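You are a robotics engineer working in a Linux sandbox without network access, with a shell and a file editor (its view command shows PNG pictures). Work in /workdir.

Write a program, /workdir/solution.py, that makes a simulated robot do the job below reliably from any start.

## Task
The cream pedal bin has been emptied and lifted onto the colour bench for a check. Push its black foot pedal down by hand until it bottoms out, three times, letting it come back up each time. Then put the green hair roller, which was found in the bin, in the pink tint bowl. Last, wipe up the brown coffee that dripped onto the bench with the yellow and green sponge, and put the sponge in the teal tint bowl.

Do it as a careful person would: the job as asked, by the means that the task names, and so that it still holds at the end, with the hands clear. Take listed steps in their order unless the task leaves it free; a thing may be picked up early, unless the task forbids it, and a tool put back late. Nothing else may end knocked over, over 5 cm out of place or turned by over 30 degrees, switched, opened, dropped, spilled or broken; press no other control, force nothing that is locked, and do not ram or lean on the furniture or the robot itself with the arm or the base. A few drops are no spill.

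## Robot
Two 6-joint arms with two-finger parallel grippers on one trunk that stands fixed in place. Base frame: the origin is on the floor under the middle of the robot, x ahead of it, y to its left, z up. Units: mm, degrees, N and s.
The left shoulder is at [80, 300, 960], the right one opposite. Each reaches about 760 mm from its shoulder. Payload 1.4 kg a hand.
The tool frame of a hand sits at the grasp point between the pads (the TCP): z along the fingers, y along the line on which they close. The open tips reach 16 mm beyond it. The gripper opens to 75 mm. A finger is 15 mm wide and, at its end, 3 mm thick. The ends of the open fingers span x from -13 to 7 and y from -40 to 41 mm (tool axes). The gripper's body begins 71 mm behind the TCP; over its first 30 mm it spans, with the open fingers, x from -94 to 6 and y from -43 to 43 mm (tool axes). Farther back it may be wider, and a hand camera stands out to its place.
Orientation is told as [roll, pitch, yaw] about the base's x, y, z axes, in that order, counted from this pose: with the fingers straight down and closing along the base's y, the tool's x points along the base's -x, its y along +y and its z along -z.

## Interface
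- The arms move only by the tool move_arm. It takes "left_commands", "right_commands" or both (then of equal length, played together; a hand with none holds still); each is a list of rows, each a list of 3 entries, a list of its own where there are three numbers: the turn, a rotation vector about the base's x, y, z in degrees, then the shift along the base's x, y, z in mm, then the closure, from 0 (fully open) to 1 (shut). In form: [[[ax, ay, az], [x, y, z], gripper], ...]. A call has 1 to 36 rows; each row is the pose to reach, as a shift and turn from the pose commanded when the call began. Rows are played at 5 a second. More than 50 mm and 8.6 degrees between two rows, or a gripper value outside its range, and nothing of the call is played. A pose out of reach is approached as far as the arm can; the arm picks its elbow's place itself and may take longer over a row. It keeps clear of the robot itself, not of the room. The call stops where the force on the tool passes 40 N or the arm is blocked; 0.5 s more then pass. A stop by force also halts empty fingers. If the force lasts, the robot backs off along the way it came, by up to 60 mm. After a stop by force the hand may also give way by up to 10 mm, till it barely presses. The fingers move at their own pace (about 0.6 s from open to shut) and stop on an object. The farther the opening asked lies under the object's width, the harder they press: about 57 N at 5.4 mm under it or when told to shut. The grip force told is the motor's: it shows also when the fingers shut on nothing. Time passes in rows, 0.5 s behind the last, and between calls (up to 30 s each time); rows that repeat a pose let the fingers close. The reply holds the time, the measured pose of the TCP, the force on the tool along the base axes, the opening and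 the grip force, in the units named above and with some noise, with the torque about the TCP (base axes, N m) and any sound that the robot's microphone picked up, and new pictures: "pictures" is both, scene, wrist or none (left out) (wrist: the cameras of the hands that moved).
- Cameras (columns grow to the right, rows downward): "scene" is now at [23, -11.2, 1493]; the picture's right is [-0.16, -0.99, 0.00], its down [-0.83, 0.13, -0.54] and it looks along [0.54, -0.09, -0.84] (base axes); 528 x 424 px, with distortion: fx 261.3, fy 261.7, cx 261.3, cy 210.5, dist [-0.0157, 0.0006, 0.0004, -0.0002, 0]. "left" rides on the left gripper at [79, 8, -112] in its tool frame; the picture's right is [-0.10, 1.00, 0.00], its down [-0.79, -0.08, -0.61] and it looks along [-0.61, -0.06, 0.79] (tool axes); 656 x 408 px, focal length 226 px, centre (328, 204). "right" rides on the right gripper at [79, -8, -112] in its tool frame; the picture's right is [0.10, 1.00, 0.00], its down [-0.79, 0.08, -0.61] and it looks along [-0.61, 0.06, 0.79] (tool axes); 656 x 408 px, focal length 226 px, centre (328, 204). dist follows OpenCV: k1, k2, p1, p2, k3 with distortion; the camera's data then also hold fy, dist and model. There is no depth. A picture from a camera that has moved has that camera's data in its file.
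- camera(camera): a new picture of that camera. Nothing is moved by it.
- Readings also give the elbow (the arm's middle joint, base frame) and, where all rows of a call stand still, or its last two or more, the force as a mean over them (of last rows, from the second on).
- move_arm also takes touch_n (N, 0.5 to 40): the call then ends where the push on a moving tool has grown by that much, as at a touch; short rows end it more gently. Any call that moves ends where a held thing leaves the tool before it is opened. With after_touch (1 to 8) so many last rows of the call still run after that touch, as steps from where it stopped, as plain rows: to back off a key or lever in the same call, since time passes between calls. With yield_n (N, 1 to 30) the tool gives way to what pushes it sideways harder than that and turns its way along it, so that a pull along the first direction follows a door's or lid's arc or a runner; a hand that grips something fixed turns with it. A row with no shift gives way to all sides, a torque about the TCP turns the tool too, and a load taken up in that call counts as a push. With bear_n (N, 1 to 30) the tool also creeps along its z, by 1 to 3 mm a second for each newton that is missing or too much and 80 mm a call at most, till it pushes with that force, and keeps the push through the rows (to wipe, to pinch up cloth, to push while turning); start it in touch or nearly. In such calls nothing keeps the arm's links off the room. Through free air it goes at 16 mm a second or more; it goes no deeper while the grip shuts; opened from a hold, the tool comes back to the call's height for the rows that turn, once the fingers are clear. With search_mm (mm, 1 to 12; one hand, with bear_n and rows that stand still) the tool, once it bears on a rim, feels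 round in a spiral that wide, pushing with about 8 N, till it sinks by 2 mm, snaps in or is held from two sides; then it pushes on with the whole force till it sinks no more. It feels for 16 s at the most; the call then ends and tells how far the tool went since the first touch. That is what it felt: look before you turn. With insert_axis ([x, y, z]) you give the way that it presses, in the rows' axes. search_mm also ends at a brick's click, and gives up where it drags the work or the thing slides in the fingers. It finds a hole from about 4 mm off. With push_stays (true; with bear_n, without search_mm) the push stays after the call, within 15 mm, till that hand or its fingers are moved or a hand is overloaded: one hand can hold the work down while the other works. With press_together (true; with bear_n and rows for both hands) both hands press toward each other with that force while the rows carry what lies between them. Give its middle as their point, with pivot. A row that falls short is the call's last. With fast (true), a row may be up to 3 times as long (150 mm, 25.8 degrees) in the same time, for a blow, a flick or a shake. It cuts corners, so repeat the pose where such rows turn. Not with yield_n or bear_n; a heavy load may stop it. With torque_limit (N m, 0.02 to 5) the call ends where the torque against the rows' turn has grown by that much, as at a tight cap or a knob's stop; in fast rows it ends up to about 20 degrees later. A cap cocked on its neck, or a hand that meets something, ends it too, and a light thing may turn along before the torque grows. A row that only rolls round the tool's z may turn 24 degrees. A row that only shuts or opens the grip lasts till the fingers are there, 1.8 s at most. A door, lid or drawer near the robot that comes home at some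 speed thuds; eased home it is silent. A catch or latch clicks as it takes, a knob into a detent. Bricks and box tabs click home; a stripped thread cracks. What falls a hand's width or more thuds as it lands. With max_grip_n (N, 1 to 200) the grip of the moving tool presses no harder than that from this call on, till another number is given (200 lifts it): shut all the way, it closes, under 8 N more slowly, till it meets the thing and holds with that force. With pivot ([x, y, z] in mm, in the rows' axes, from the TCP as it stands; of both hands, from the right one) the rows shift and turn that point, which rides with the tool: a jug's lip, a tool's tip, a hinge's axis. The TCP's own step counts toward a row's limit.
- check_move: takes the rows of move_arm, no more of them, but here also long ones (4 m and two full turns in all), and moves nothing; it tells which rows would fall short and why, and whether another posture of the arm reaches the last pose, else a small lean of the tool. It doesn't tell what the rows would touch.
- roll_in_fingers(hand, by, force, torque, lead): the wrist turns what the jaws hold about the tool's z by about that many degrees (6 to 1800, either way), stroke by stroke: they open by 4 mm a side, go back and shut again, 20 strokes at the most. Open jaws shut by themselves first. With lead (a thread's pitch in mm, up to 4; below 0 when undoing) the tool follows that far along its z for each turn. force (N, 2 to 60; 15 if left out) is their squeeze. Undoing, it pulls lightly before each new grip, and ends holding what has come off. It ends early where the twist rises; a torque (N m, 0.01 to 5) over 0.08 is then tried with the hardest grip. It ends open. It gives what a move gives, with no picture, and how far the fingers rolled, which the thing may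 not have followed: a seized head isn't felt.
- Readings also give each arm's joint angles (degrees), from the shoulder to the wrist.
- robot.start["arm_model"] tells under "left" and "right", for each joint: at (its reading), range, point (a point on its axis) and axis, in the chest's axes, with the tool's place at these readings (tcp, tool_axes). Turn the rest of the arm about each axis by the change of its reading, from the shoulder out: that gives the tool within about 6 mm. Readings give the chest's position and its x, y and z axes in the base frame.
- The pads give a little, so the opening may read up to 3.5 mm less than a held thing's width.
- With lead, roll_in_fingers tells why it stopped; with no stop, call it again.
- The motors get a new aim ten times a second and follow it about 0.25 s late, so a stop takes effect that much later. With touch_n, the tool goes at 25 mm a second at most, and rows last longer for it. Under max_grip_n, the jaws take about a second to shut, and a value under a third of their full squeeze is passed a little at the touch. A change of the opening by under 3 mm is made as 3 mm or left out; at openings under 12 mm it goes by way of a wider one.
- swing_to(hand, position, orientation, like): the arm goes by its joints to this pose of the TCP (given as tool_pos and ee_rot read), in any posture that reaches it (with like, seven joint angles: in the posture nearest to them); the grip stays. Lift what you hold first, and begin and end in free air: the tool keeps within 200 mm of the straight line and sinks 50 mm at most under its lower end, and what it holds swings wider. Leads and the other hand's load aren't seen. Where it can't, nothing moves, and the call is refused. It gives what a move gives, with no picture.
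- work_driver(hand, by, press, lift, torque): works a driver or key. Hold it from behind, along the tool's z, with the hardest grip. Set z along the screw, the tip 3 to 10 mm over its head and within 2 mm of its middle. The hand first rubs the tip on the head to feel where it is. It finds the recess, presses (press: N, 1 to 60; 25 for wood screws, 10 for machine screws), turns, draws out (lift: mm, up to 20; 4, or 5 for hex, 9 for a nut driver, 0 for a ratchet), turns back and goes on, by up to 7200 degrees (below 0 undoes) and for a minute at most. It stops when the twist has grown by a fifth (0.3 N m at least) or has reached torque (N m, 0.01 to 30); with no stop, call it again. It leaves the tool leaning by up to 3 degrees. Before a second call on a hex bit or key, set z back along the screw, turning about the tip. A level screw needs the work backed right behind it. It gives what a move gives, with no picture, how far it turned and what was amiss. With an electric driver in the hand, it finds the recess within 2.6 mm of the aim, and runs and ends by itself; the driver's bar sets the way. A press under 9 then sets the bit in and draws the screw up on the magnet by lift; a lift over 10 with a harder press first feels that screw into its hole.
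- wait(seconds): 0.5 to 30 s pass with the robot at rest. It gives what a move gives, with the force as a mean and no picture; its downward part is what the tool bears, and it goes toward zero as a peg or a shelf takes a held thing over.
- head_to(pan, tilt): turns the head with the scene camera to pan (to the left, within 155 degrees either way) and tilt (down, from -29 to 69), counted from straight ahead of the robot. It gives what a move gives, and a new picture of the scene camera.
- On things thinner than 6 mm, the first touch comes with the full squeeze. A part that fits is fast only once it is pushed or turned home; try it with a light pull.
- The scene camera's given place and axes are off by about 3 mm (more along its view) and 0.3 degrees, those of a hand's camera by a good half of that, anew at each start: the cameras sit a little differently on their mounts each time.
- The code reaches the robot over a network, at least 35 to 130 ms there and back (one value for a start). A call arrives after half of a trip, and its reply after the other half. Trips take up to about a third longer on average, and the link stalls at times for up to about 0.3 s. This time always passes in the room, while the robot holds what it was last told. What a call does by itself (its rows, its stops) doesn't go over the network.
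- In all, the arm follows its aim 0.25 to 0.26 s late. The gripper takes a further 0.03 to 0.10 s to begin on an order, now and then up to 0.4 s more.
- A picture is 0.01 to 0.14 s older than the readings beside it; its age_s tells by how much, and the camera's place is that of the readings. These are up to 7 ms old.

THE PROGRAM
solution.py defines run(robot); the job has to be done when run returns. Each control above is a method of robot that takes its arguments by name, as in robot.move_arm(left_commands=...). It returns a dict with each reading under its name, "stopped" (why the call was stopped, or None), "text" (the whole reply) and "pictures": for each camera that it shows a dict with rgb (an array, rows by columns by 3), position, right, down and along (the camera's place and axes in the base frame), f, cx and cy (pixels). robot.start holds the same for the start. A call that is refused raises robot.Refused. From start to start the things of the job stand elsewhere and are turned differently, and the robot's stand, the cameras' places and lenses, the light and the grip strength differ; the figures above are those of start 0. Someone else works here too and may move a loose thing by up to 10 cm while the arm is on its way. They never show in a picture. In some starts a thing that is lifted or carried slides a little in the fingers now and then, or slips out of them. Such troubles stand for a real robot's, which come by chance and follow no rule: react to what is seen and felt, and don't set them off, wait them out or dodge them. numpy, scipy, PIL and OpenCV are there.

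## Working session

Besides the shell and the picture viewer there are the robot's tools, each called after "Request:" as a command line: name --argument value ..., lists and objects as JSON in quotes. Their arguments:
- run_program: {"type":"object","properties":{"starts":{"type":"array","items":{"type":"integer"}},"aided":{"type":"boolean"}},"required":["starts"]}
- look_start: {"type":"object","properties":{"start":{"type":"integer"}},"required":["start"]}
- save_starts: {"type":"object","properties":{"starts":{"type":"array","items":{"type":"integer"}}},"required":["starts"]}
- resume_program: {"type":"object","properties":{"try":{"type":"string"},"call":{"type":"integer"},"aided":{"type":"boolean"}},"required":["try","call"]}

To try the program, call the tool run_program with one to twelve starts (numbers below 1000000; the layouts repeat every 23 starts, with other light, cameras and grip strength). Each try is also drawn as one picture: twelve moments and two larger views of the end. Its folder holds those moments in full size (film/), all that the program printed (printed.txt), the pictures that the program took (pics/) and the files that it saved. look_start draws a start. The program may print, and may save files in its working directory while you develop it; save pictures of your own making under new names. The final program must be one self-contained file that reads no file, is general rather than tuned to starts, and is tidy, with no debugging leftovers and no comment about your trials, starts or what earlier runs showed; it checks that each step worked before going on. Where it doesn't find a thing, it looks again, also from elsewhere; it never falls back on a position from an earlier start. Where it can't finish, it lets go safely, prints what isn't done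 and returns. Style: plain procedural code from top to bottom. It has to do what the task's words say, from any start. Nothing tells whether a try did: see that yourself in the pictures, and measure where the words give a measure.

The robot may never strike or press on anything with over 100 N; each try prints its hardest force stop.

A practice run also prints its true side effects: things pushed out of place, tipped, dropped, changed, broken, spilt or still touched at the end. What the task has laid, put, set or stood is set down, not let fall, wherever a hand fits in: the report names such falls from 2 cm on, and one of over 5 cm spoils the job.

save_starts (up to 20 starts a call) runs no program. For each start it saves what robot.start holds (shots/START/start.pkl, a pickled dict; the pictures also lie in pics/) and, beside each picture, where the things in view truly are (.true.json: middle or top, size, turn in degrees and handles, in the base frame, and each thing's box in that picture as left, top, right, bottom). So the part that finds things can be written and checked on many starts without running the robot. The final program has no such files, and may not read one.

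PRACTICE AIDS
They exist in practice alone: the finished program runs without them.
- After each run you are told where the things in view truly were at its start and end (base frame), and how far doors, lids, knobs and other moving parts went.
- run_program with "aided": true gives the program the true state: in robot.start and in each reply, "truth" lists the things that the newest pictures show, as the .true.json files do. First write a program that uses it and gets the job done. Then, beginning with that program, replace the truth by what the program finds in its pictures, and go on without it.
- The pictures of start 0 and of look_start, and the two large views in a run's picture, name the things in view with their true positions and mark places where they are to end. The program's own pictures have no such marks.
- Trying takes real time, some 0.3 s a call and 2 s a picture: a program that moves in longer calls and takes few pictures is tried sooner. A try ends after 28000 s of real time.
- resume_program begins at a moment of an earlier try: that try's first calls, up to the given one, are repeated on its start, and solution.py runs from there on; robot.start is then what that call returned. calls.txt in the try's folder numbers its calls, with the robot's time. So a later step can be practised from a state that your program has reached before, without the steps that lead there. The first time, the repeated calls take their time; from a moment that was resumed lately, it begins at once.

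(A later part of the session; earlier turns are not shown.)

View /workdir/dev/m0.png

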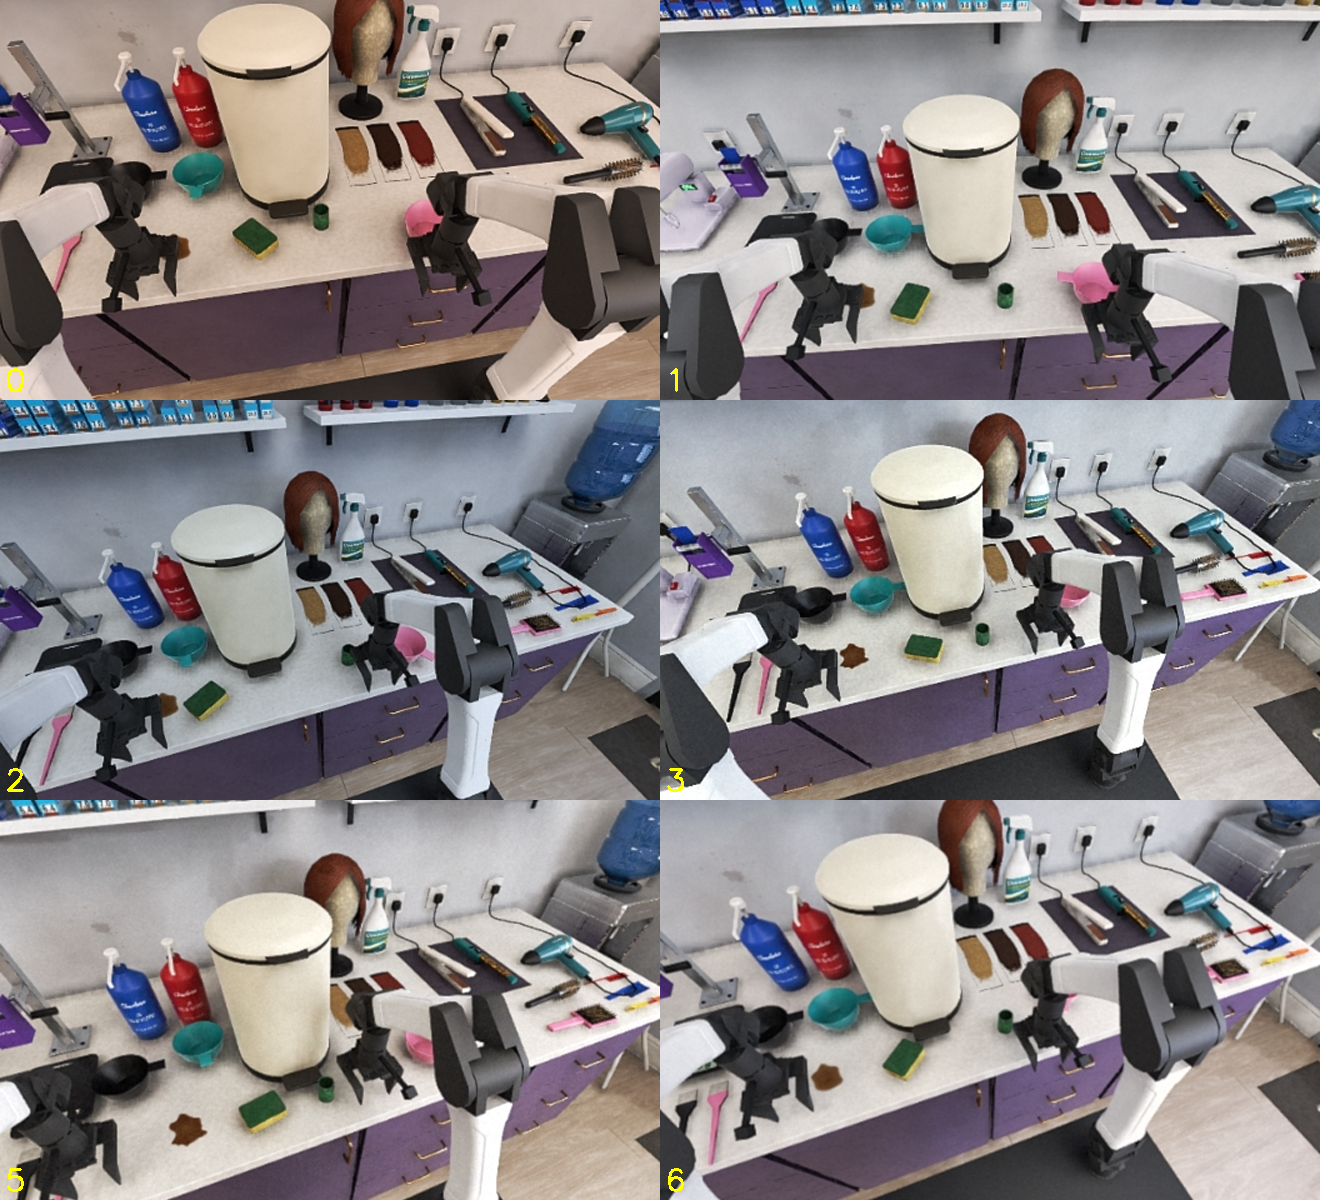

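View /workdir/dev/m1.png

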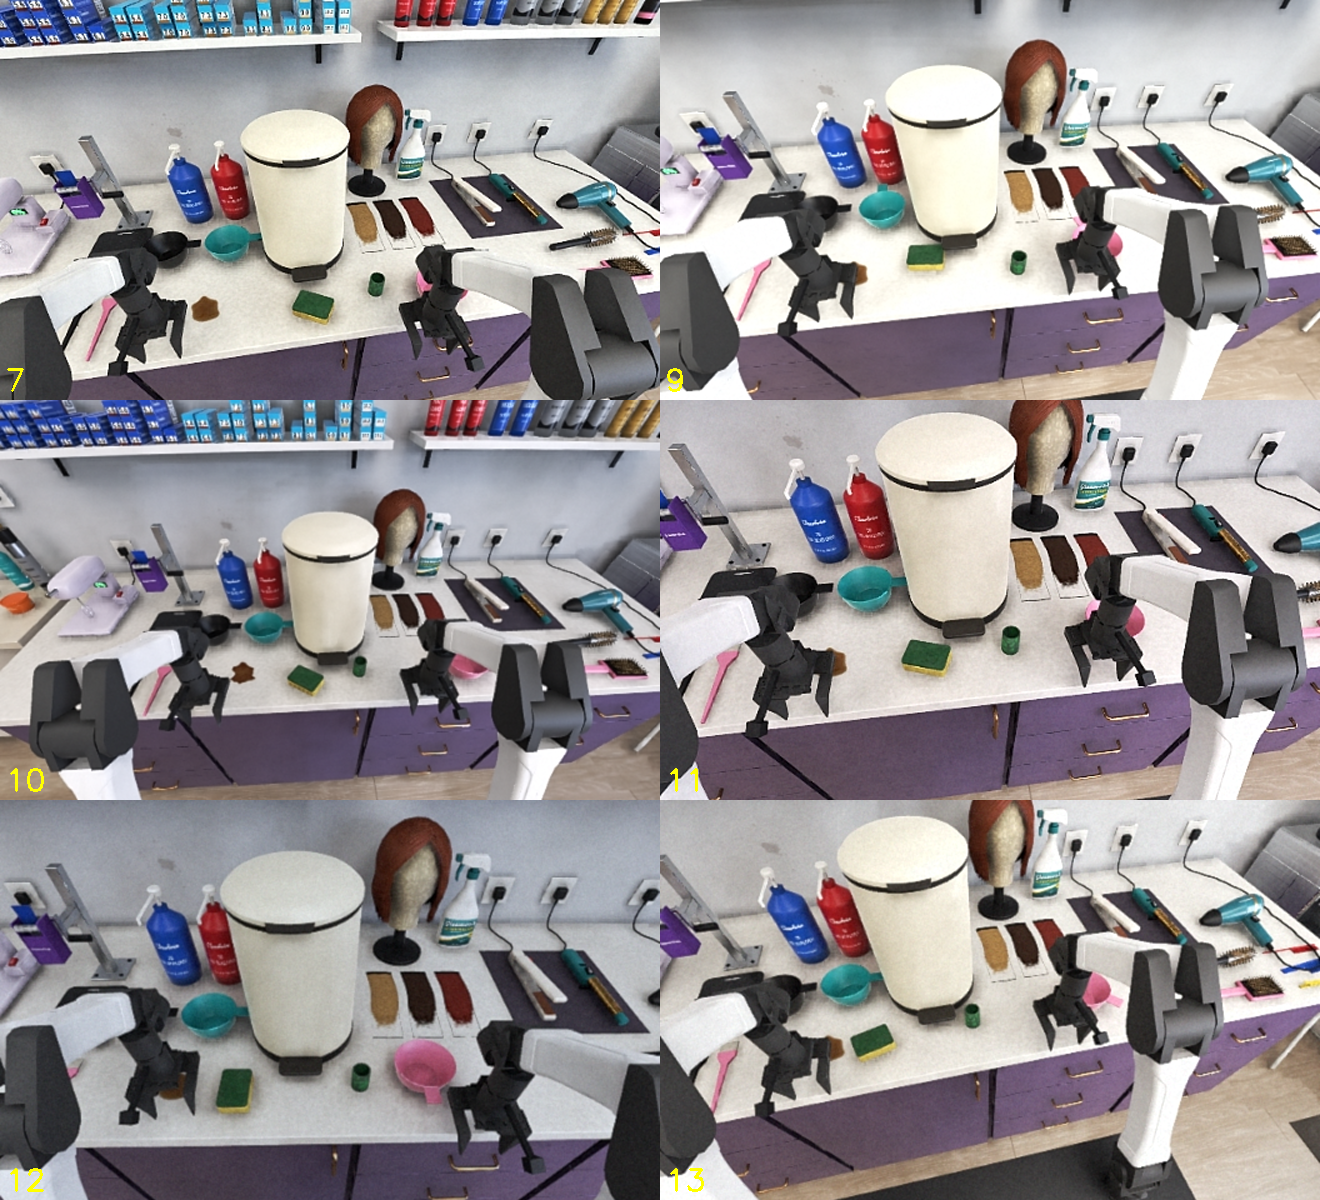

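View /workdir/dev/m2.png

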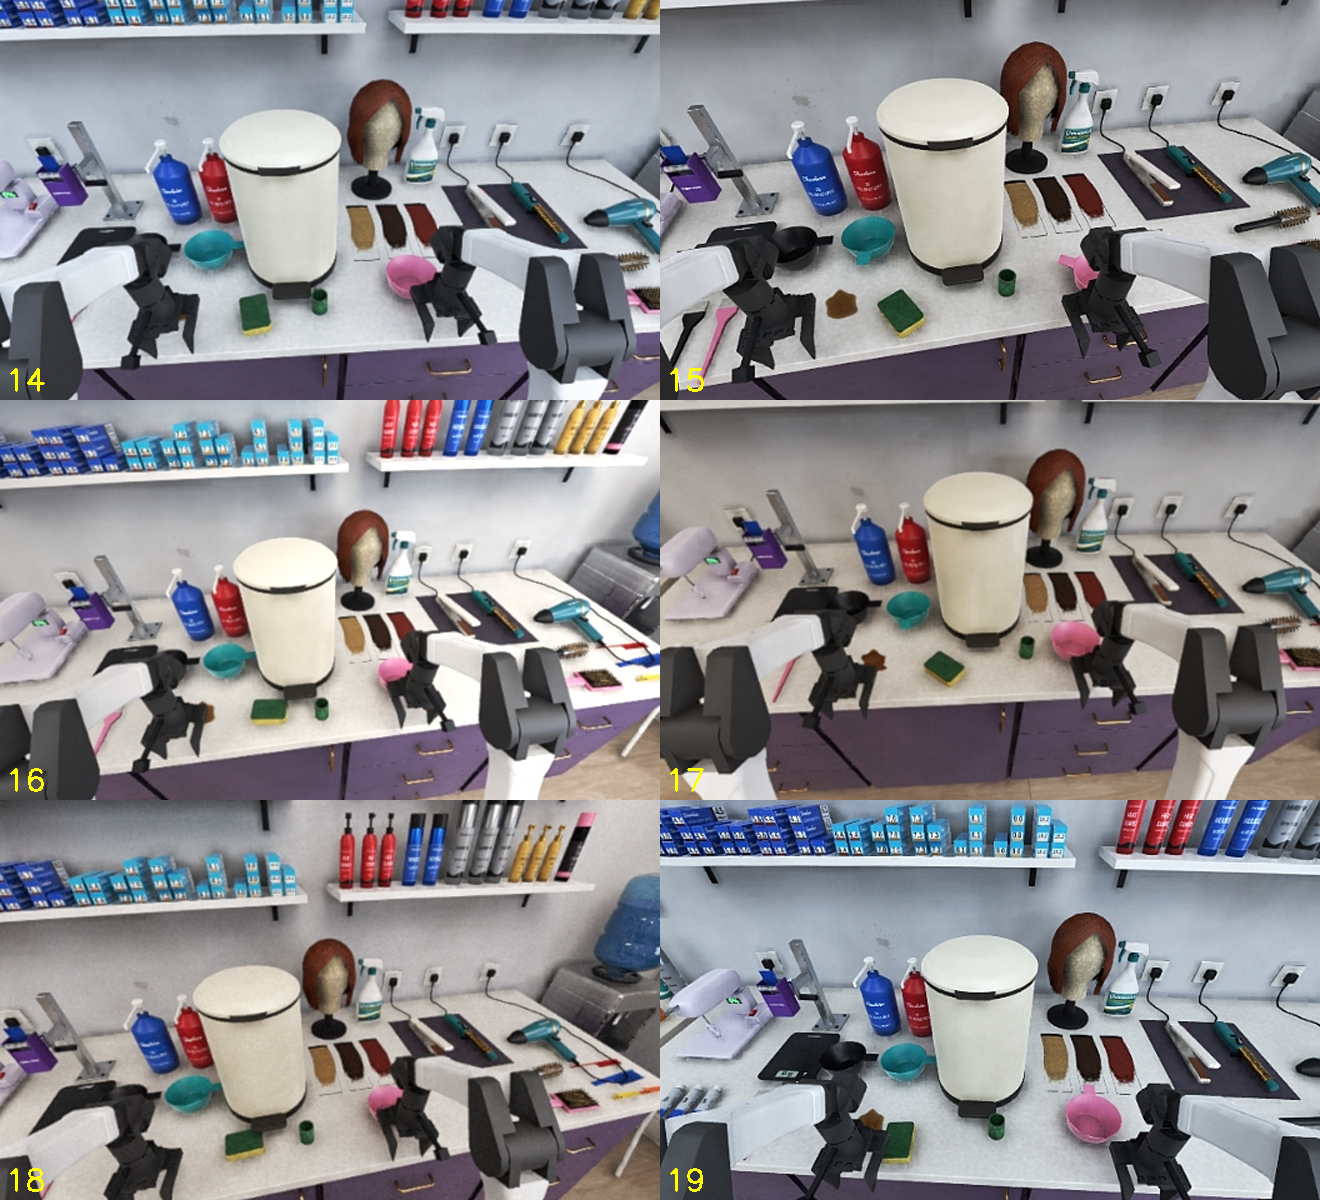

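View /workdir/dev/m3.png

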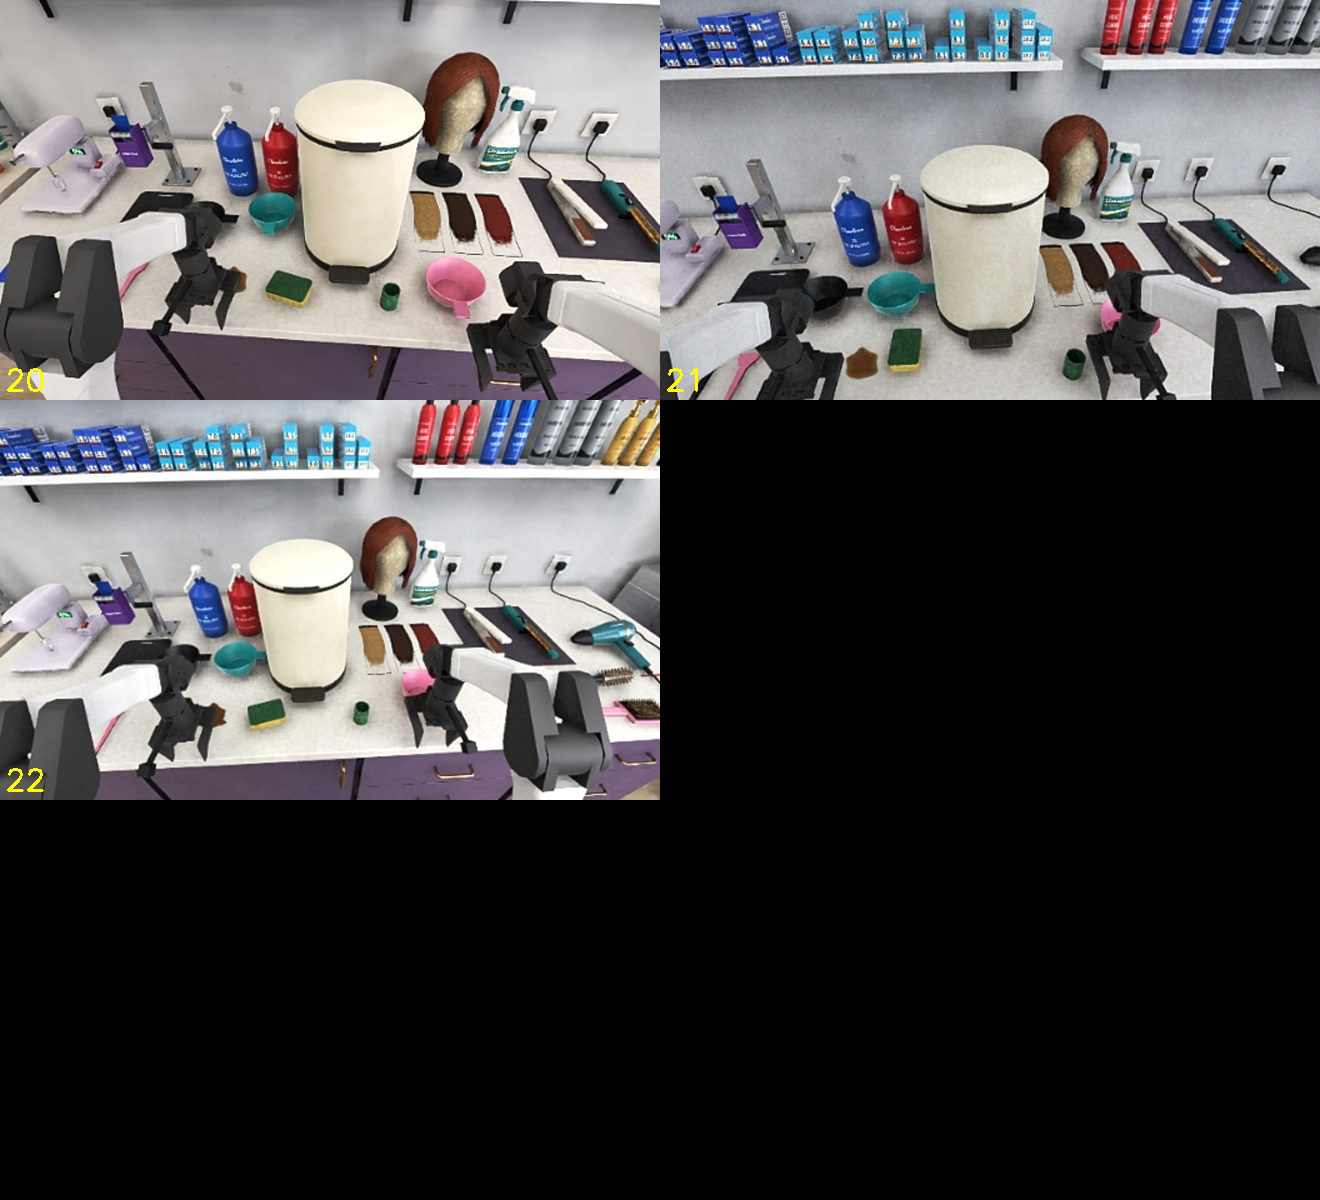

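```bash
cd /workdir; python3 - <<'E'
import json,os,pickle,cv2,numpy as np
names={}
for s in range(32):
  for c in ('scene','left','right'):
    p=f'/workdir/shots/{s}/pics/000_{c}.true.json'
    if not os.path.exists(p): continue
    t=json.load(open(p))
    for x in t['things']: names.setdefault(x['name'],(s,x))
    if set(t)-{'time_s','things'}: print(t.keys())
for k,v in names.items(): print(v)
ims=[]
for s in (12,20,5,15):
    d=pickle.load(open(f'shots/{s}/start.pkl','rb'))
    im=d['pictures']['scene']['rgb'][:,:,::-1]
    b=[x for x in json.load(open(f'shots/{s}/pics/000_scene.true.json'))['things'] if x['name']=='pedal'][0]['box']
    cx,cy=(b[0]+b[2])//2,(b[1]+b[3])//2
    ims.append(cv2.resize(im[cy-70:cy+60,cx-140:cx+140],None,fx=2.5*1,fy=2.5,interpolation=cv2.INTER_CUBIC))
cv2.imwrite('dev/z.png',np.vstack([np.hstack(ims[:2]),np.hstack(ims[2:])]))
E
```

```text
(0, {'name': 'pedal', 'centre': [575.0, -5.0, 899.0], 'handles': [[572.0, -5.0, 904.0]], 'moves': 'turns', 'axis': [0.0, -1.0, 0.0], 'pivot': [820.0, -5.0, 896.0], 'now': -0.0, 'shut_open': [0.0, 6.0], 'box': [215, 159, 247, 175]})
(0, {'name': 'hair roller', 'centre': [545.0, -81.0, 887.0], 'size': [40.0, 35.0, 55.0], 'yaw': 69.0, 'tilt': 0, 'foot_top_z': [860.0, 915.0], 'box': [250, 163, 263, 184]})
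(0, {'name': 'tint bowl', 'centre': [487.0, -342.0, 888.0], 'size': [168.0, 132.0, 56.0], 'yaw': -24.0, 'tilt': 0, 'foot_top_z': [860.0, 916.0], 'handles': [[549.0, -370.0, 912.0]], 'box': [324, 159, 354, 190]})
(0, {'name': 'sponge', 'centre': [514.0, 82.0, 876.0], 'corners': [[530.0, 133.0, 863.0], [460.0, 77.0, 889.0], [498.0, 31.0, 863.0], [568.0, 87.0, 863.0]], 'top_z': 892.0, 'box': [186, 174, 223, 208]})
(0, {'name': 'tint brush', 'centre': [528.0, 530.0, 863.0], 'size': [210.0, 44.0, 7.0], 'yaw': 0.0, 'tilt': 0, 'foot_top_z': [860.0, 867.0], 'box': [42, 185, 67, 236]})
(0, {'name': 'kitchen scale tare button', 'centre': [687.0, 505.0, 879.0], 'handles': [[687.0, 505.0, 881.0]], 'moves': 'slides', 'axis': [0.0, 0.0, -1.0], 'now': -0.0, 'shut_open': [0.0, 2.0]})
(0, {'name': 'middle right top colour drawer', 'centre': [597.0, -418.0, 660.0], 'handles': [[396.0, -417.0, 689.0]], 'moves': 'slides', 'axis': [-1.0, 0.0, 0.0], 'now': 0.0, 'shut_open': [0.0, 352.0], 'box': [277, 200, 438, 248]})
(0, {'name': 'middle left colour door', 'centre': [438.0, 177.0, 458.0], 'handles': [[396.0, -77.0, 710.0]], 'moves': 'turns', 'axis': [0.0, 0.0, -1.0], 'pivot': [430.0, 469.0, 95.0], 'now': 0.0, 'shut_open': [0.0, 100.0], 'box': [83, 223, 274, 305]})
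(1, {'name': 'pedal bin', 'centre': [711.0, -5.0, 1032.0], 'size': [250.0, 250.0, 345.0], 'yaw': -90.0, 'tilt': 0, 'foot_top_z': [860.0, 1205.0], 'box': [195, 106, 287, 216]})
(1, {'name': 'kitchen scale', 'centre': [760.0, 560.0, 869.0], 'size': [170.0, 220.0, 18.0], 'yaw': -90.0, 'tilt': 0, 'foot_top_z': [860.0, 878.0], 'box': [67, 170, 126, 199]})
(2, {'name': 'hair tress', 'centre': [794.0, -322.0, 863.0], 'corners': [[924.0, -284.0, 863.0], [665.0, -279.0, 863.0], [663.0, -354.0, 863.0], [923.0, -359.0, 863.0]], 'top_z': 864.0, 'own_corners': [[665.0, -279.0, 863.0], [663.0, -354.0, 863.0], [923.0, -359.0, 863.0], [924.0, -284.0, 863.0]], 'lies_open': 1.0, 'box': [256, 146, 290, 183]})
(5, {'name': 'colour cream tube', 'centre': [496.0, 590.0, 869.0], 'size': [40.0, 26.0, 134.0], 'yaw': -90.0, 'tilt': 85, 'foot_top_z': [851.0, 887.0]})
(5, {'name': 'tube cap', 'centre': [560.0, 590.0, 874.0], 'size': [17.0, 17.0, 14.0], 'yaw': -90.0, 'tilt': 85, 'foot_top_z': [865.0, 883.0]})
(6, {'name': 'wringer crank', 'centre': [749.0, 450.0, 1069.0], 'handles': [[749.0, 438.0, 1060.0]], 'moves': 'turns', 'axis': [0.0, -1.0, 0.0], 'pivot': [749.0, 478.0, 1108.0], 'now': 0.0, 'shut_open': [0.0, 360.0], 'box': [-10, 121, 26, 139]})
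```

View /workdir/dev/z.png

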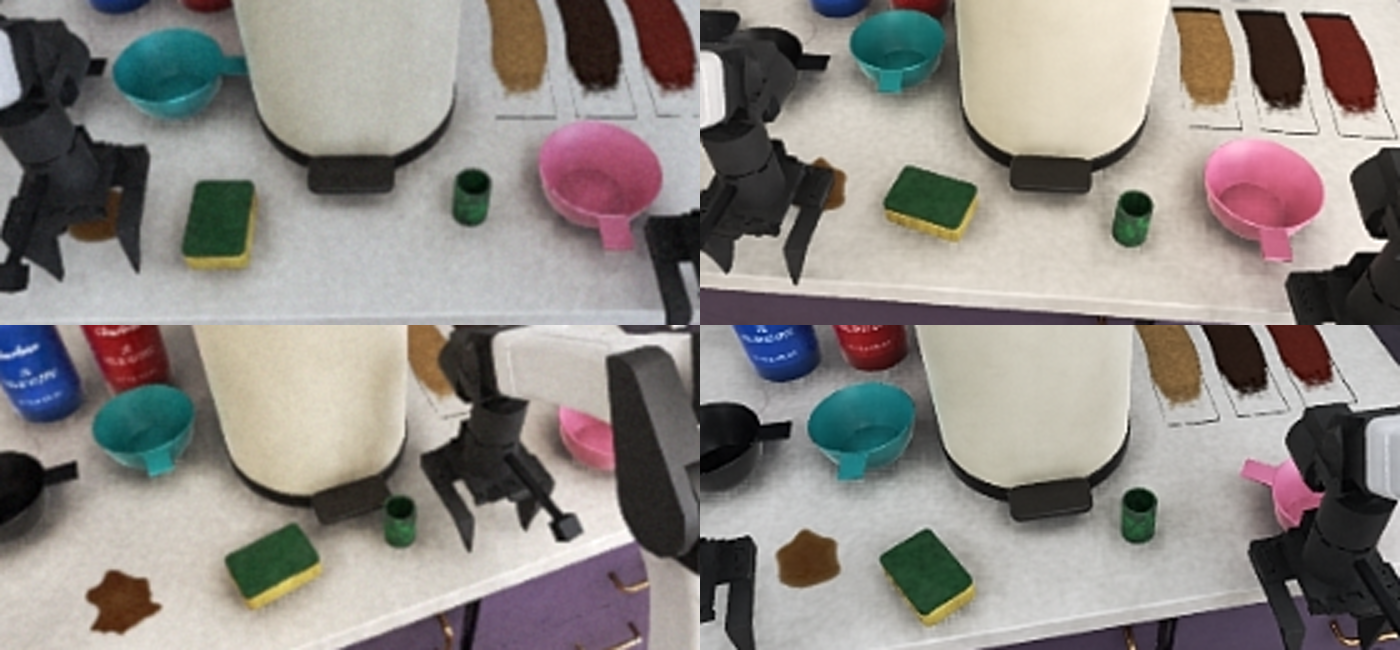

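```bash
cd /workdir; cat > dev/base.py <<'E'
import pickle
import numpy as np, cv2
from scipy.spatial.transform import Rotation as Rot
DOWN = np.diag([-1.0, 1.0, -1.0])
S = {}
LOG = []
def note(tag, r):
    S['r'] = r
    LOG.append((tag, r))
    return r
def dump():
    pickle.dump(LOG, open('log.pkl', 'wb'))
def pose(hand, r=None):
    r = r or S['r']
    return np.array(r[hand + '_tool_pos'], float), Rot.from_euler('xyz', r[hand + '_ee_rot'], degrees=True).as_matrix() @ DOWN
def orient(az, tilt, roll=0.0):
    return Rot.from_euler('ZYZ', [az, -tilt, roll], degrees=True).as_matrix() @ DOWN
def rows_to(hand, p, R, grip, step=35.0, turn=7.0, hold=0):
    p0, R0 = pose(hand)
    d = np.asarray(p, float) - p0
    w = Rot.from_matrix(R @ R0.T).as_rotvec(degrees=True)
    n = int(max(1, np.ceil(np.linalg.norm(d) / step), np.ceil(np.linalg.norm(w) / turn)))
    rows = [[list(map(float, w * k / n)), list(map(float, d * k / n)), grip] for k in range(1, n + 1)]
    return rows + [rows[-1]] * hold
def show(tag, hand):
    r = S['r']
    print(tag, 't', r['time'], r[hand + '_tool_pos'], r[hand + '_ee_rot'], 'F', r[hand + '_ft_force'], 'open', r[hand + '_opening'], r[hand + '_grasp_force'], 'q', r[hand + '_joint angles'], r['stopped'])
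def go(robot, hand, p, R, grip, tag='go', pictures=None, step=35.0, hold=0, **kw):
    if pictures: kw['pictures'] = pictures
    r = note(tag, robot.move_arm(**{hand + '_commands': rows_to(hand, p, R, grip, step=step, hold=hold)}, **kw))
    show(tag + ' ' + str(np.round(p, 1)), hand)
    return r
def truth(name, r=None):
    t = (r or S['r'])['truth']
    return t
E
cat > dev/e1.py <<'E'
def run(robot):
    note('start', robot.start)
    print(robot.start['truth'] if 'truth' in robot.start else None)
    try:
        for hand, s in (('left', 1), ('right', -1)):
            p, R = pose(hand)
            go(robot, hand, p + [-30, 0, 110], R, 0)
            go(robot, hand, [200, s * 540, 1000], orient(s * 60, 0), 0)
        print(S['r']['text'])
        for pan, tilt in ((0, 50), (70, 50), (-70, 50), (0, 69)):
            note('head', robot.head_to(pan=pan, tilt=tilt))
        print(S['r']['text'])
        note('head', robot.head_to(pan=0, tilt=55))
        # shape of the hand
        go(robot, 'right', [330, -300, 1050], orient(0, 20), 0)
        go(robot, 'right', [330, -60, 1150], orient(45, 80, 90), 0, pictures='both')
        go(robot, 'right', [330, -60, 1150], orient(45, 80, 90), 1, pictures='both')
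        go(robot, 'right', [330, -60, 1150], orient(45, 60, 0), 1, pictures='both')
        go(robot, 'right', [330, -60, 1150], orient(45, 60, 0), 0, pictures='both')
        go(robot, 'right', [330, -60, 1150], orient(45, 80, -90), 0, pictures='both')
        go(robot, 'right', [330, -300, 1050], orient(0, 20), 0)
        for p, o in (([430, -100, 1000], (25, 20, 0)), ([480, -80, 980], (25, 30, 0)), ([450, -60, 1000], (25, 45, 0)), ([450, -60, 1000], (25, 30, 60)), ([450, -60, 1000], (25, 30, -60))):
            go(robot, 'right', p, orient(*o), 0)
            go(robot, 'right', p, orient(*o), 0, pictures='both')
        print(S['r']['text'])
    finally:
        dump()
E
cat dev/base.py dev/e1.py > solution.py
```

```text
(no output)
```

Request:
run_program --starts '[0]' --aided true

```text
start 0: the program ran to its end; ended at 50 s after 26 calls; force stops 0; side effects: benchsponge was laid on the spill, not wiped over it; picture: runs/003_start0/film.png
truly, at the start (base frame, mm): pedal middle [575.0, -5.0, 899.0], turned to -0.0 degrees (shut 0.0, open 6.0); hair roller middle [545.0, -81.0, 887.0], turned 69.0 degrees; tint bowl middle [487.0, -342.0, 888.0], turned -24.0 degrees; sponge middle [514.0, 82.0, 876.0]; tint bowl middle [722.0, 216.0, 888.0], turned 179.0 degrees; tint brush middle [528.0, 530.0, 863.0], turned 0.0 degrees; tint brush middle [528.0, 600.0, 863.0], turned 0.0 degrees; tint bowl middle [735.0, 382.0, 888.0], turned -90.0 degrees; kitchen scale tare button middle [687.0, 505.0, 879.0], slid to -0.0 (shut 0.0, open 2.0); middle right top colour drawer middle [597.0, -418.0, 660.0], slid to 0.0 (shut 0.0, open 352.0); middle left colour door middle [438.0, 177.0, 458.0], turned to 0.0 degrees (shut 0.0, open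 100.0)
truly, at the end (base frame, mm): pedal middle [575.0, -5.0, 899.0], turned to -0.0 degrees (shut 0.0, open 6.0); hair roller middle [545.0, -81.0, 887.0], turned 69.0 degrees; tint bowl middle [487.0, -342.0, 888.0], turned -24.0 degrees; sponge middle [514.0, 82.0, 876.0]; tint bowl middle [722.0, 216.0, 888.0], turned 179.0 degrees; pedal bin middle [725.0, -5.0, 1032.0], turned -90.0 degrees; pedal bin lid middle [724.0, -5.0, 1223.0], turned to -0.0 degrees (shut 0.0, open 94.0); tint brush middle [528.0, 530.0, 863.0], turned 0.0 degrees; tint brush middle [528.0, 600.0, 863.0], turned 0.0 degrees; hair tress middle [794.0, -222.0, 863.0], its own corners [[665.0, -179.0, 863.0], [663.0, -254.0, 864.0], [922.0, -259.0, 863.0], [924.0, -184.0, 863.0]], 100% lying open; colour cream tube middle [546.0, 740.0, 869.0], turned -90.0 degrees
truly, parts that move: pedal turns from 0 (shut) to 6 (open) degrees: -0 at the start, -0 to -0 on the way, -0 at the end; kitchen scale tare button slides from 0 (shut) to 2 (open) mm: -0 at the start, -0 to -0 on the way, -0 at the end; middle right top colour drawer slides from 0 (shut) to 352 (open) mm: 0 at the start, 0 to 0 on the way, 0 at the end; middle left colour door turns from 0 (shut) to 100 (open) degrees: 0 at the start, 0 to 0 on the way, 0 at the end; pedal bin lid turns from 0 (shut) to 94 (open) degrees: -0 at the start, -0 to -0 on the way, -0 at the end
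9, 0.9, 4.1] open 74.5 0.1 q [26.2, -30.8, 0.0, 132.7, -1.0, 71.1, 87.0] None
go [ 330 -300 1050] t 35.2 [331.1, -298.3, 1051.1] [0.5, -20.9, 0.1] F [-2.3, 1.3, 0.9] open 74.5 0.1 q [0.1, -7.8, 0.0, 95.5, 71.4, 89.6, 0.0] None
go [ 430 -100 1000] t 37.3 [428.3, -103.6, 1001.7] [-0.1, -19.8, 24.4] F [-9.1, -6.0, -4.6] open 74.5 0.1 q [28.2, 24.3, 0.0, 69.9, 66.0, 91.4, 3.6] None
go [ 430 -100 1000] t 38.1 [429.0, -100.9, 1000.5] [-0.1, -19.7, 25.0] F [-3.1, -2.0, -1.6] open 74.5 0.0 q [28.5, 24.9, 0.0, 69.3, 66.1, 91.3, 3.3] None
go [480 -80 980] t 39.0 [480.0, -77.2, 985.3] [0.2, -30.2, 25.2] F [-7.9, -2.4, -0.9] open 74.5 0.1 q [28.1, 27.4, 0.0, 71.8, 50.7, 91.3, 2.5] None
go [480 -80 980] t 39.8 [480.0, -79.1, 977.9] [0.1, -29.9, 25.2] F [-2.0, 0.6, 1.0] open 74.5 0.0 q [28.0, 27.3, 0.0, 73.3, 49.5, 91.3, 2.4] None
go [ 450  -60 1000] t 41.0 [451.9, -61.2, 989.9] [-0.4, -44.2, 25.2] F [5.6, 3.5, 2.0] open 74.5 0.1 q [32.9, 11.6, 0.0, 97.9, 26.6, 95.8, 5.6] None
go [ 450  -60 1000] t 41.7 [449.0, -60.6, 994.6] [-0.2, -44.5, 25.2] F [-0.2, -0.9, -2.5] open 74.5 0.0 q [33.2, 10.8, 0.0, 97.9, 27.1, 95.8, 5.8] None
go [ 450  -60 1000] t 44.1 [448.9, -59.9, 1010.1] [-26.6, -15.9, 88.4] F [-5.5, -4.7, -4.5] open 74.5 0.1 q [37.8, 19.7, 0.0, 79.4, 50.6, 95.4, -48.3] None
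go [ 450  -60 1000] t 44.9 [451.2, -60.1, 1004.7] [-27.1, -14.6, 88.5] F [-3.2, -3.7, -1.2] open 74.5 0.0 q [38.0, 20.4, 0.0, 79.7, 50.0, 96.6, -48.7] None
go [ 450  -60 1000] t 49.0 [449.9, -57.3, 990.6] [26.3, -14.4, -37.2] F [5.6, 4.0, 2.1] open 74.5 0.1 q [27.3, 18.7, 0.0, 85.0, 46.6, 90.7, 61.0] None
go [ 450  -60 1000] t 49.8 [447.8, -59.2, 995.2] [25.9, -14.0, -38.2] F [1.8, 1.3, -2.1] open 74.5 0.0 q [27.3, 18.4, 0.0, 84.2, 48.2, 91.0, 62.0] None
time: 49.8
left_tool_pos: [198.1, 541.1, 1006.8]
left_ee_rot: [0.5, -1.2, 60.0]
left_ft_force: [-0.9, -1.7, -1.6]
left_moment: [0.02, 0.05, 0.02]
left_opening: 74.9
left_grasp_force: 0.1
left_joint angles: [-59.9, 10.1, 0.0, 87.2, 81.5, 90.5, 0.1]
left_elbow: [93.0, 357.0, 1220.1]
right_tool_pos: [447.8, -59.2, 995.2]
right_ee_rot: [25.9, -14.0, -38.2]
right_ft_force: [1.8, 1.3, -2.1]
right_moment: [0.05, -0.08, 0.07]
right_opening: 74.5
right_grasp_force: 0.0
right_joint angles: [27.3, 18.4, 0.0, 84.2, 48.2, 91.0, 62.0]
right_elbow: [151.9, -252.9, 1210.8]
right joints allow a turn about the tool's z of: [50.0, -190.0]
chest position: [0.1, -0.1, 960.1]
chest axes: [[1.0, 0.0, 0.0], [0.0, 1.0, 0.0], [0.0, 0.0, 1.0]]
head pan, tilt: [0.1, 55.0]
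```

```bash
cd /workdir; ls runs/003_start0 runs/003_start0/pics | head -80; head -c 6000 runs/003_start0/printed.txt | tail -c 4200 | cut -c1-220 | grep -v '^left_\|^right_\|^chest'; cat runs/003_start0/calls.txt | cut -c1-150 | head -8
```

```text
runs/003_start0:
calls.txt
film
film.png
log.pkl
pics
printed.txt
solution.py

runs/003_start0/pics:
000_left.json
000_left.png
000_right.json
000_right.png
000_scene.json
000_scene.png
006_scene.json
006_scene.png
007_scene.json
007_scene.png
008_scene.json
008_scene.png
009_scene.json
009_scene.png
010_scene.json
010_scene.png
012_right.json
012_right.png
012_scene.json
012_scene.png
013_right.json
013_right.png
013_scene.json
013_scene.png
014_right.json
014_right.png
014_scene.json
014_scene.png
015_right.json
015_right.png
015_scene.json
015_scene.png
016_right.json
016_right.png
016_scene.json
016_scene.png
020_right.json
020_right.png
020_scene.json
020_scene.png
022_right.json
022_right.png
022_scene.json
022_scene.png
024_right.json
024_right.png
024_scene.json
024_scene.png
026_right.json
026_right.png
026_scene.json
026_scene.png
028_right.json
028_right.png
028_scene.json
028_scene.png
7.0, 710.0]], 'moves': 'turns', 'axis': [0.0, 0.0, -1.0], 'pivot': [430.0, 469.0, 95.0], 'now': 0.0, 'shut_open': [0.0, 100.0]}]
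go [366.7 299.6 994.8] t 1.4 [367.2, 299.1, 989.2] [0.3, 0.9, -0.5] F [-3.1, 0.5, -5.2] open 74.9 0.1 q [0.4, 18.4, 0.0, 81.2, 81.3, 90.4, -0.2] None
go [ 200  540 1000] t 3.7 [198.0, 539.9, 1006.5] [0.5, -1.4, 60.0] F [-3.2, -4.9, -3.9] open 74.9 0.0 q [-59.8, 9.7, 0.0, 87.9, 81.1, 90.5, 0.2] None
go [ 276.6 -302.   994.6] t 5.1 [278.7, -300.6, 991.0] [-0.2, 0.3, 0.1] F [-0.6, -0.8, -2.9] open 74.9 0.0 q [0.0, -1.8, 0.0, 103.9, 78.2, 90.2, -0.1] None
go [ 200 -540 1000] t 7.4 [196.3, -540.5, 1001.8] [-0.2, -0.7, -59.6] F [-2.7, 5.5, -3.8] open 74.9 0.1 q [-60.2, 10.1, 0.0, 88.5, 80.7, 90.2, -0.7] None
time: 7.4
right joints allow a turn about the tool's z of: [120.0, -120.0]
head pan, tilt: [-9.2, 57.1]
time: 15.0
head pan, tilt: [0.1, 68.8]
go [ 330 -300 1050] t 18.6 [328.7, -298.9, 1051.4] [0.6, -19.5, -0.6] F [0.0, -0.1, -0.3] open 74.9 0.2 q [-0.1, -7.0, 0.0, 94.5, 73.0, 89.5, 0.4] None
go [ 330  -60 1150] t 23.3 [331.5, -62.8, 1152.0] [-80.1, 0.0, 135.1] F [-1.8, 0.6, 0.0] open 74.9 0.0 q [50.7, -34.0, 0.0, 134.4, -0.4, 95.5, -89.0] None
go [ 330  -60 1150] t 24.5 [330.3, -59.7, 1151.0] [-80.0, 0.1, 135.1] F [0.9, -0.7, 1.7] open 0.0 38.0 q [51.5, -33.7, 0.0, 134.4, -0.7, 96.3, -88.9] None
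go [ 330  -60 1150] t 27.9 [330.8, -59.0, 1147.2] [-1.1, -60.6, 46.1] F [-1.9, -0.1, -3.0] open 0.0 37.7 q [40.1, -17.6, 0.0, 100.0, 37.1, 86.0, -2.9] None
go [ 330  -60 1150] t 28.7 [330.1, -60.1, 1148.2] [0.3, -59.8, 44.7] F [-2.5, -0.2, -3.5] open 74.5 0.0 q [39.8, -17.1, 0.0, 98.7, 38.7, 85.5, -2.5] None
go [ 330  -60 1150] t 32.1 [331.2, -60.0, 1151.5] [79.7, 0.5, -44.6] F [3.9, 0.9, 4.1] open 74.5 0.1 q [26.2, -30.8, 0.0, 132.7, -1.0, 71.1, 87.0] None
go [ 330 -300 1050] t 35.2 [331.1, -298.3, 1051.1] [0.5, -20.9, 0.1] F [-2.3, 1.3, 0.9] open 74.5 0.1 q [0.1, -7.8, 0.0, 95.5, 71.4, 89.6, 0.0] None
go [ 430 -100 1000] t 37.3 [428.3, -103.6, 1001.7] [-0.1, -19.8, 24.4] F [-9.1, -6.0, -4.6] open 74.5 0.1 q [28.2, 24.3, 0.0, 69.9, 66.0, 91.4, 3.6] None
go [ 430 -100 1000] t 38.1 [429.0, -100.9, 1000.5] [-0.1, -19.7, 25.0] F [-3.1, -2.0, -1.6] open 74.5 0.0 q [28.5, 24.9, 0.0, 69.3, 66.1, 91.3, 3.3] None
go [480 -80 980] t 39.0 [480.0, -77.2, 985.3] [0.2, -30.2, 25.2] F [-7.9, -2.4, -0.9] open 74.5 0.1 q [28.1, 27.4, 0.0, 71.8, 50.7, 91.3, 2.5] None
go [480 -80 980] t 39.8 [480.0, -79.1, 977.9] [0.1, -29.9, 25.2] F [-2.0, 0.6, 1.0] open 74.5 0.0 q [28.0, 27.3, 0.0, 73.3, 49.5, 91.3, 2.4] None
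go [ 450  -60 1000] t 41.0 [451.9, -61.2, 989.9] [-0.4, -44.2, 25.2] F [5.6, 3.5, 2.0] open 74.5 0.1 q [32.9, 11.6, 0.0, 97.9, 26.6, 95.8, 5.6] None
go [ 450  -60 1000] t 41.7 [449.0, -60.6, 994.6] [-0.2, -44.5, 25.2] F [-0.2, -0.9, -2.5] open 74.5 0.0 q [33.2, 10.8, 0.0, 97.9, 27.1, 95.8, 5.8] None
go [ 450  -60 1000] t 44.1 [448.9, -5
1 1.4 s move_arm
2 3.7 s move_arm
3 5.1 s move_arm
4 7.4 s move_arm
5 8.6 s head_to
6 10.4 s head_to
7 13.1 s head_to
8 15.0 s head_to
```

View /workdir/runs/003_start0/film.png

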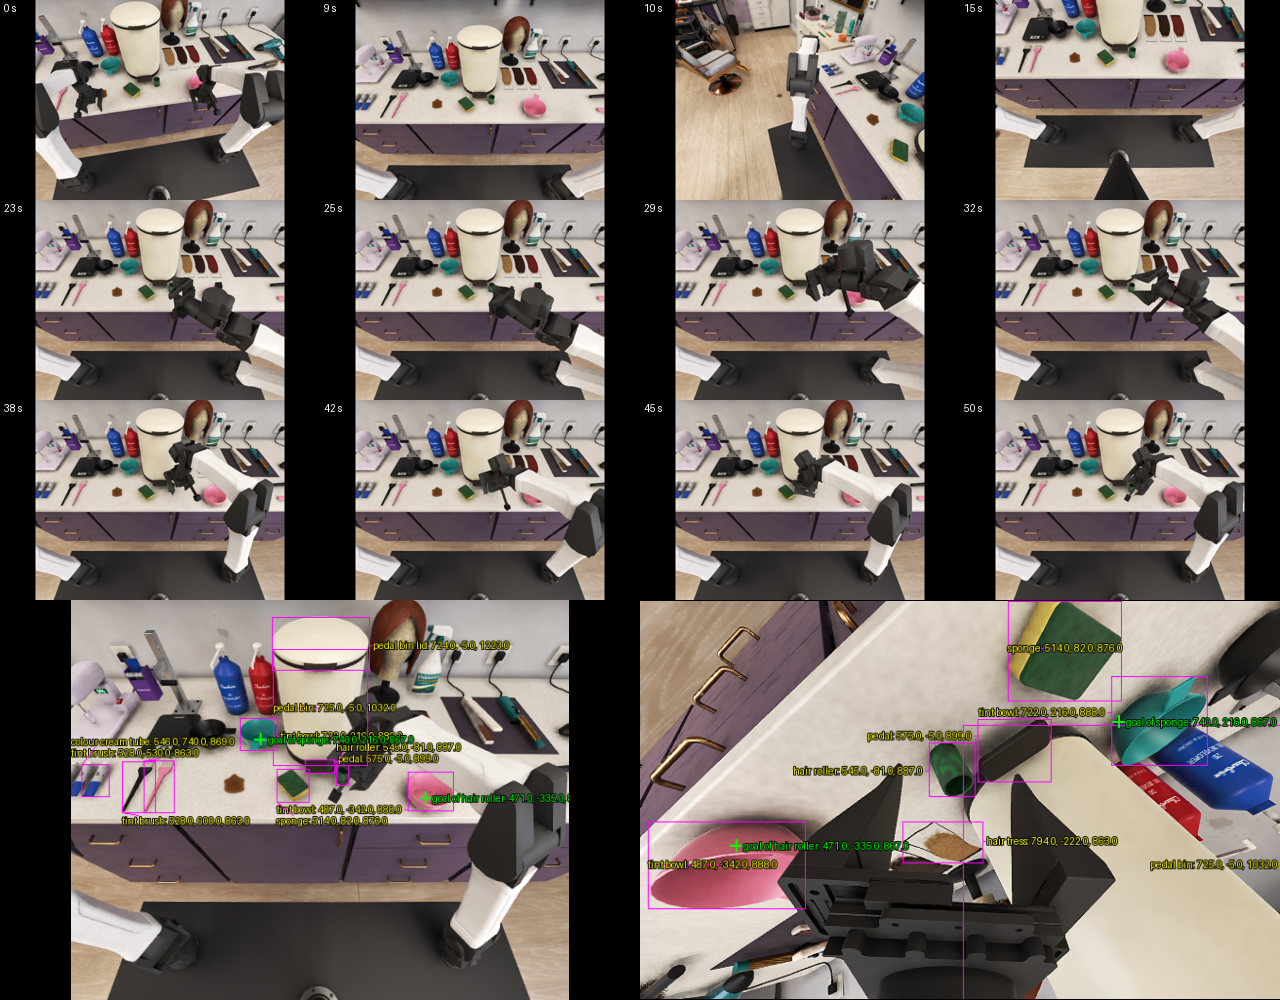

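```bash
cd /workdir; cat > dev/ov.py <<'E'
import pickle,sys,numpy as np,cv2
sys.path.insert(0,'dev')
from base import *
def proj(c,P):
    P=np.atleast_2d(P)-c['position']
    x=P@c['right']/(P@c['along']); y=P@c['down']/(P@c['along'])
    if 'dist' in c:
        k1,k2,p1,p2,k3=c['dist']; r=x*x+y*y; g=1+k1*r+k2*r*r
        x,y=x*g+2*p1*x*y+p2*(r+2*x*x),y*g+p1*(r+2*y*y)+2*p2*x*y
    return np.c_[c['f']*x+c['cx'],c.get('fy',c['f'])*y+c['cy']]
if __name__=='__main__':
    L=pickle.load(open('runs/003_start0/log.pkl','rb'))
    ims=[]
    for tag,r in L:
        if tag=='go' and r['pictures']:
            c=r['pictures']['scene']; p,R=pose('right',r)
            m=proj(c,p+R@[-20,0,-110])[0].astype(int)
            K=3.2; h=68
            im=cv2.resize(np.clip(255*(c['rgb'][m[1]-h:m[1]+h,m[0]-h:m[0]+h,::-1]/255.)**0.6,0,255).astype(np.uint8),None,fx=K,fy=K,interpolation=cv2.INTER_CUBIC)
            o=r['right_opening']/2
            def d(P,col):
                for u in proj(c,p+np.array(P,float)@R.T):
                    cv2.circle(im,tuple(((u-m+h+0.5)*K).astype(int).tolist()),3,col,-1)
            d([[0,o,16],[0,-o,16]],(0,0,255)); d([[79,-8,-112]],(0,255,255)); d([[x,y,z] for x in(-94,6) for y in(-43,43) for z in(-71,)],(0,255,0)); d([[-44,0,-166],[-44,0,-131]],(255,0,0))
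            ims.append(im)
    cv2.imwrite('dev/z.png',np.vstack([np.hstack(ims[0:3]),np.hstack(ims[3:6]),np.hstack(ims[7:10])]))
E
python3 dev/ov.py
```

```text
(no output)
```

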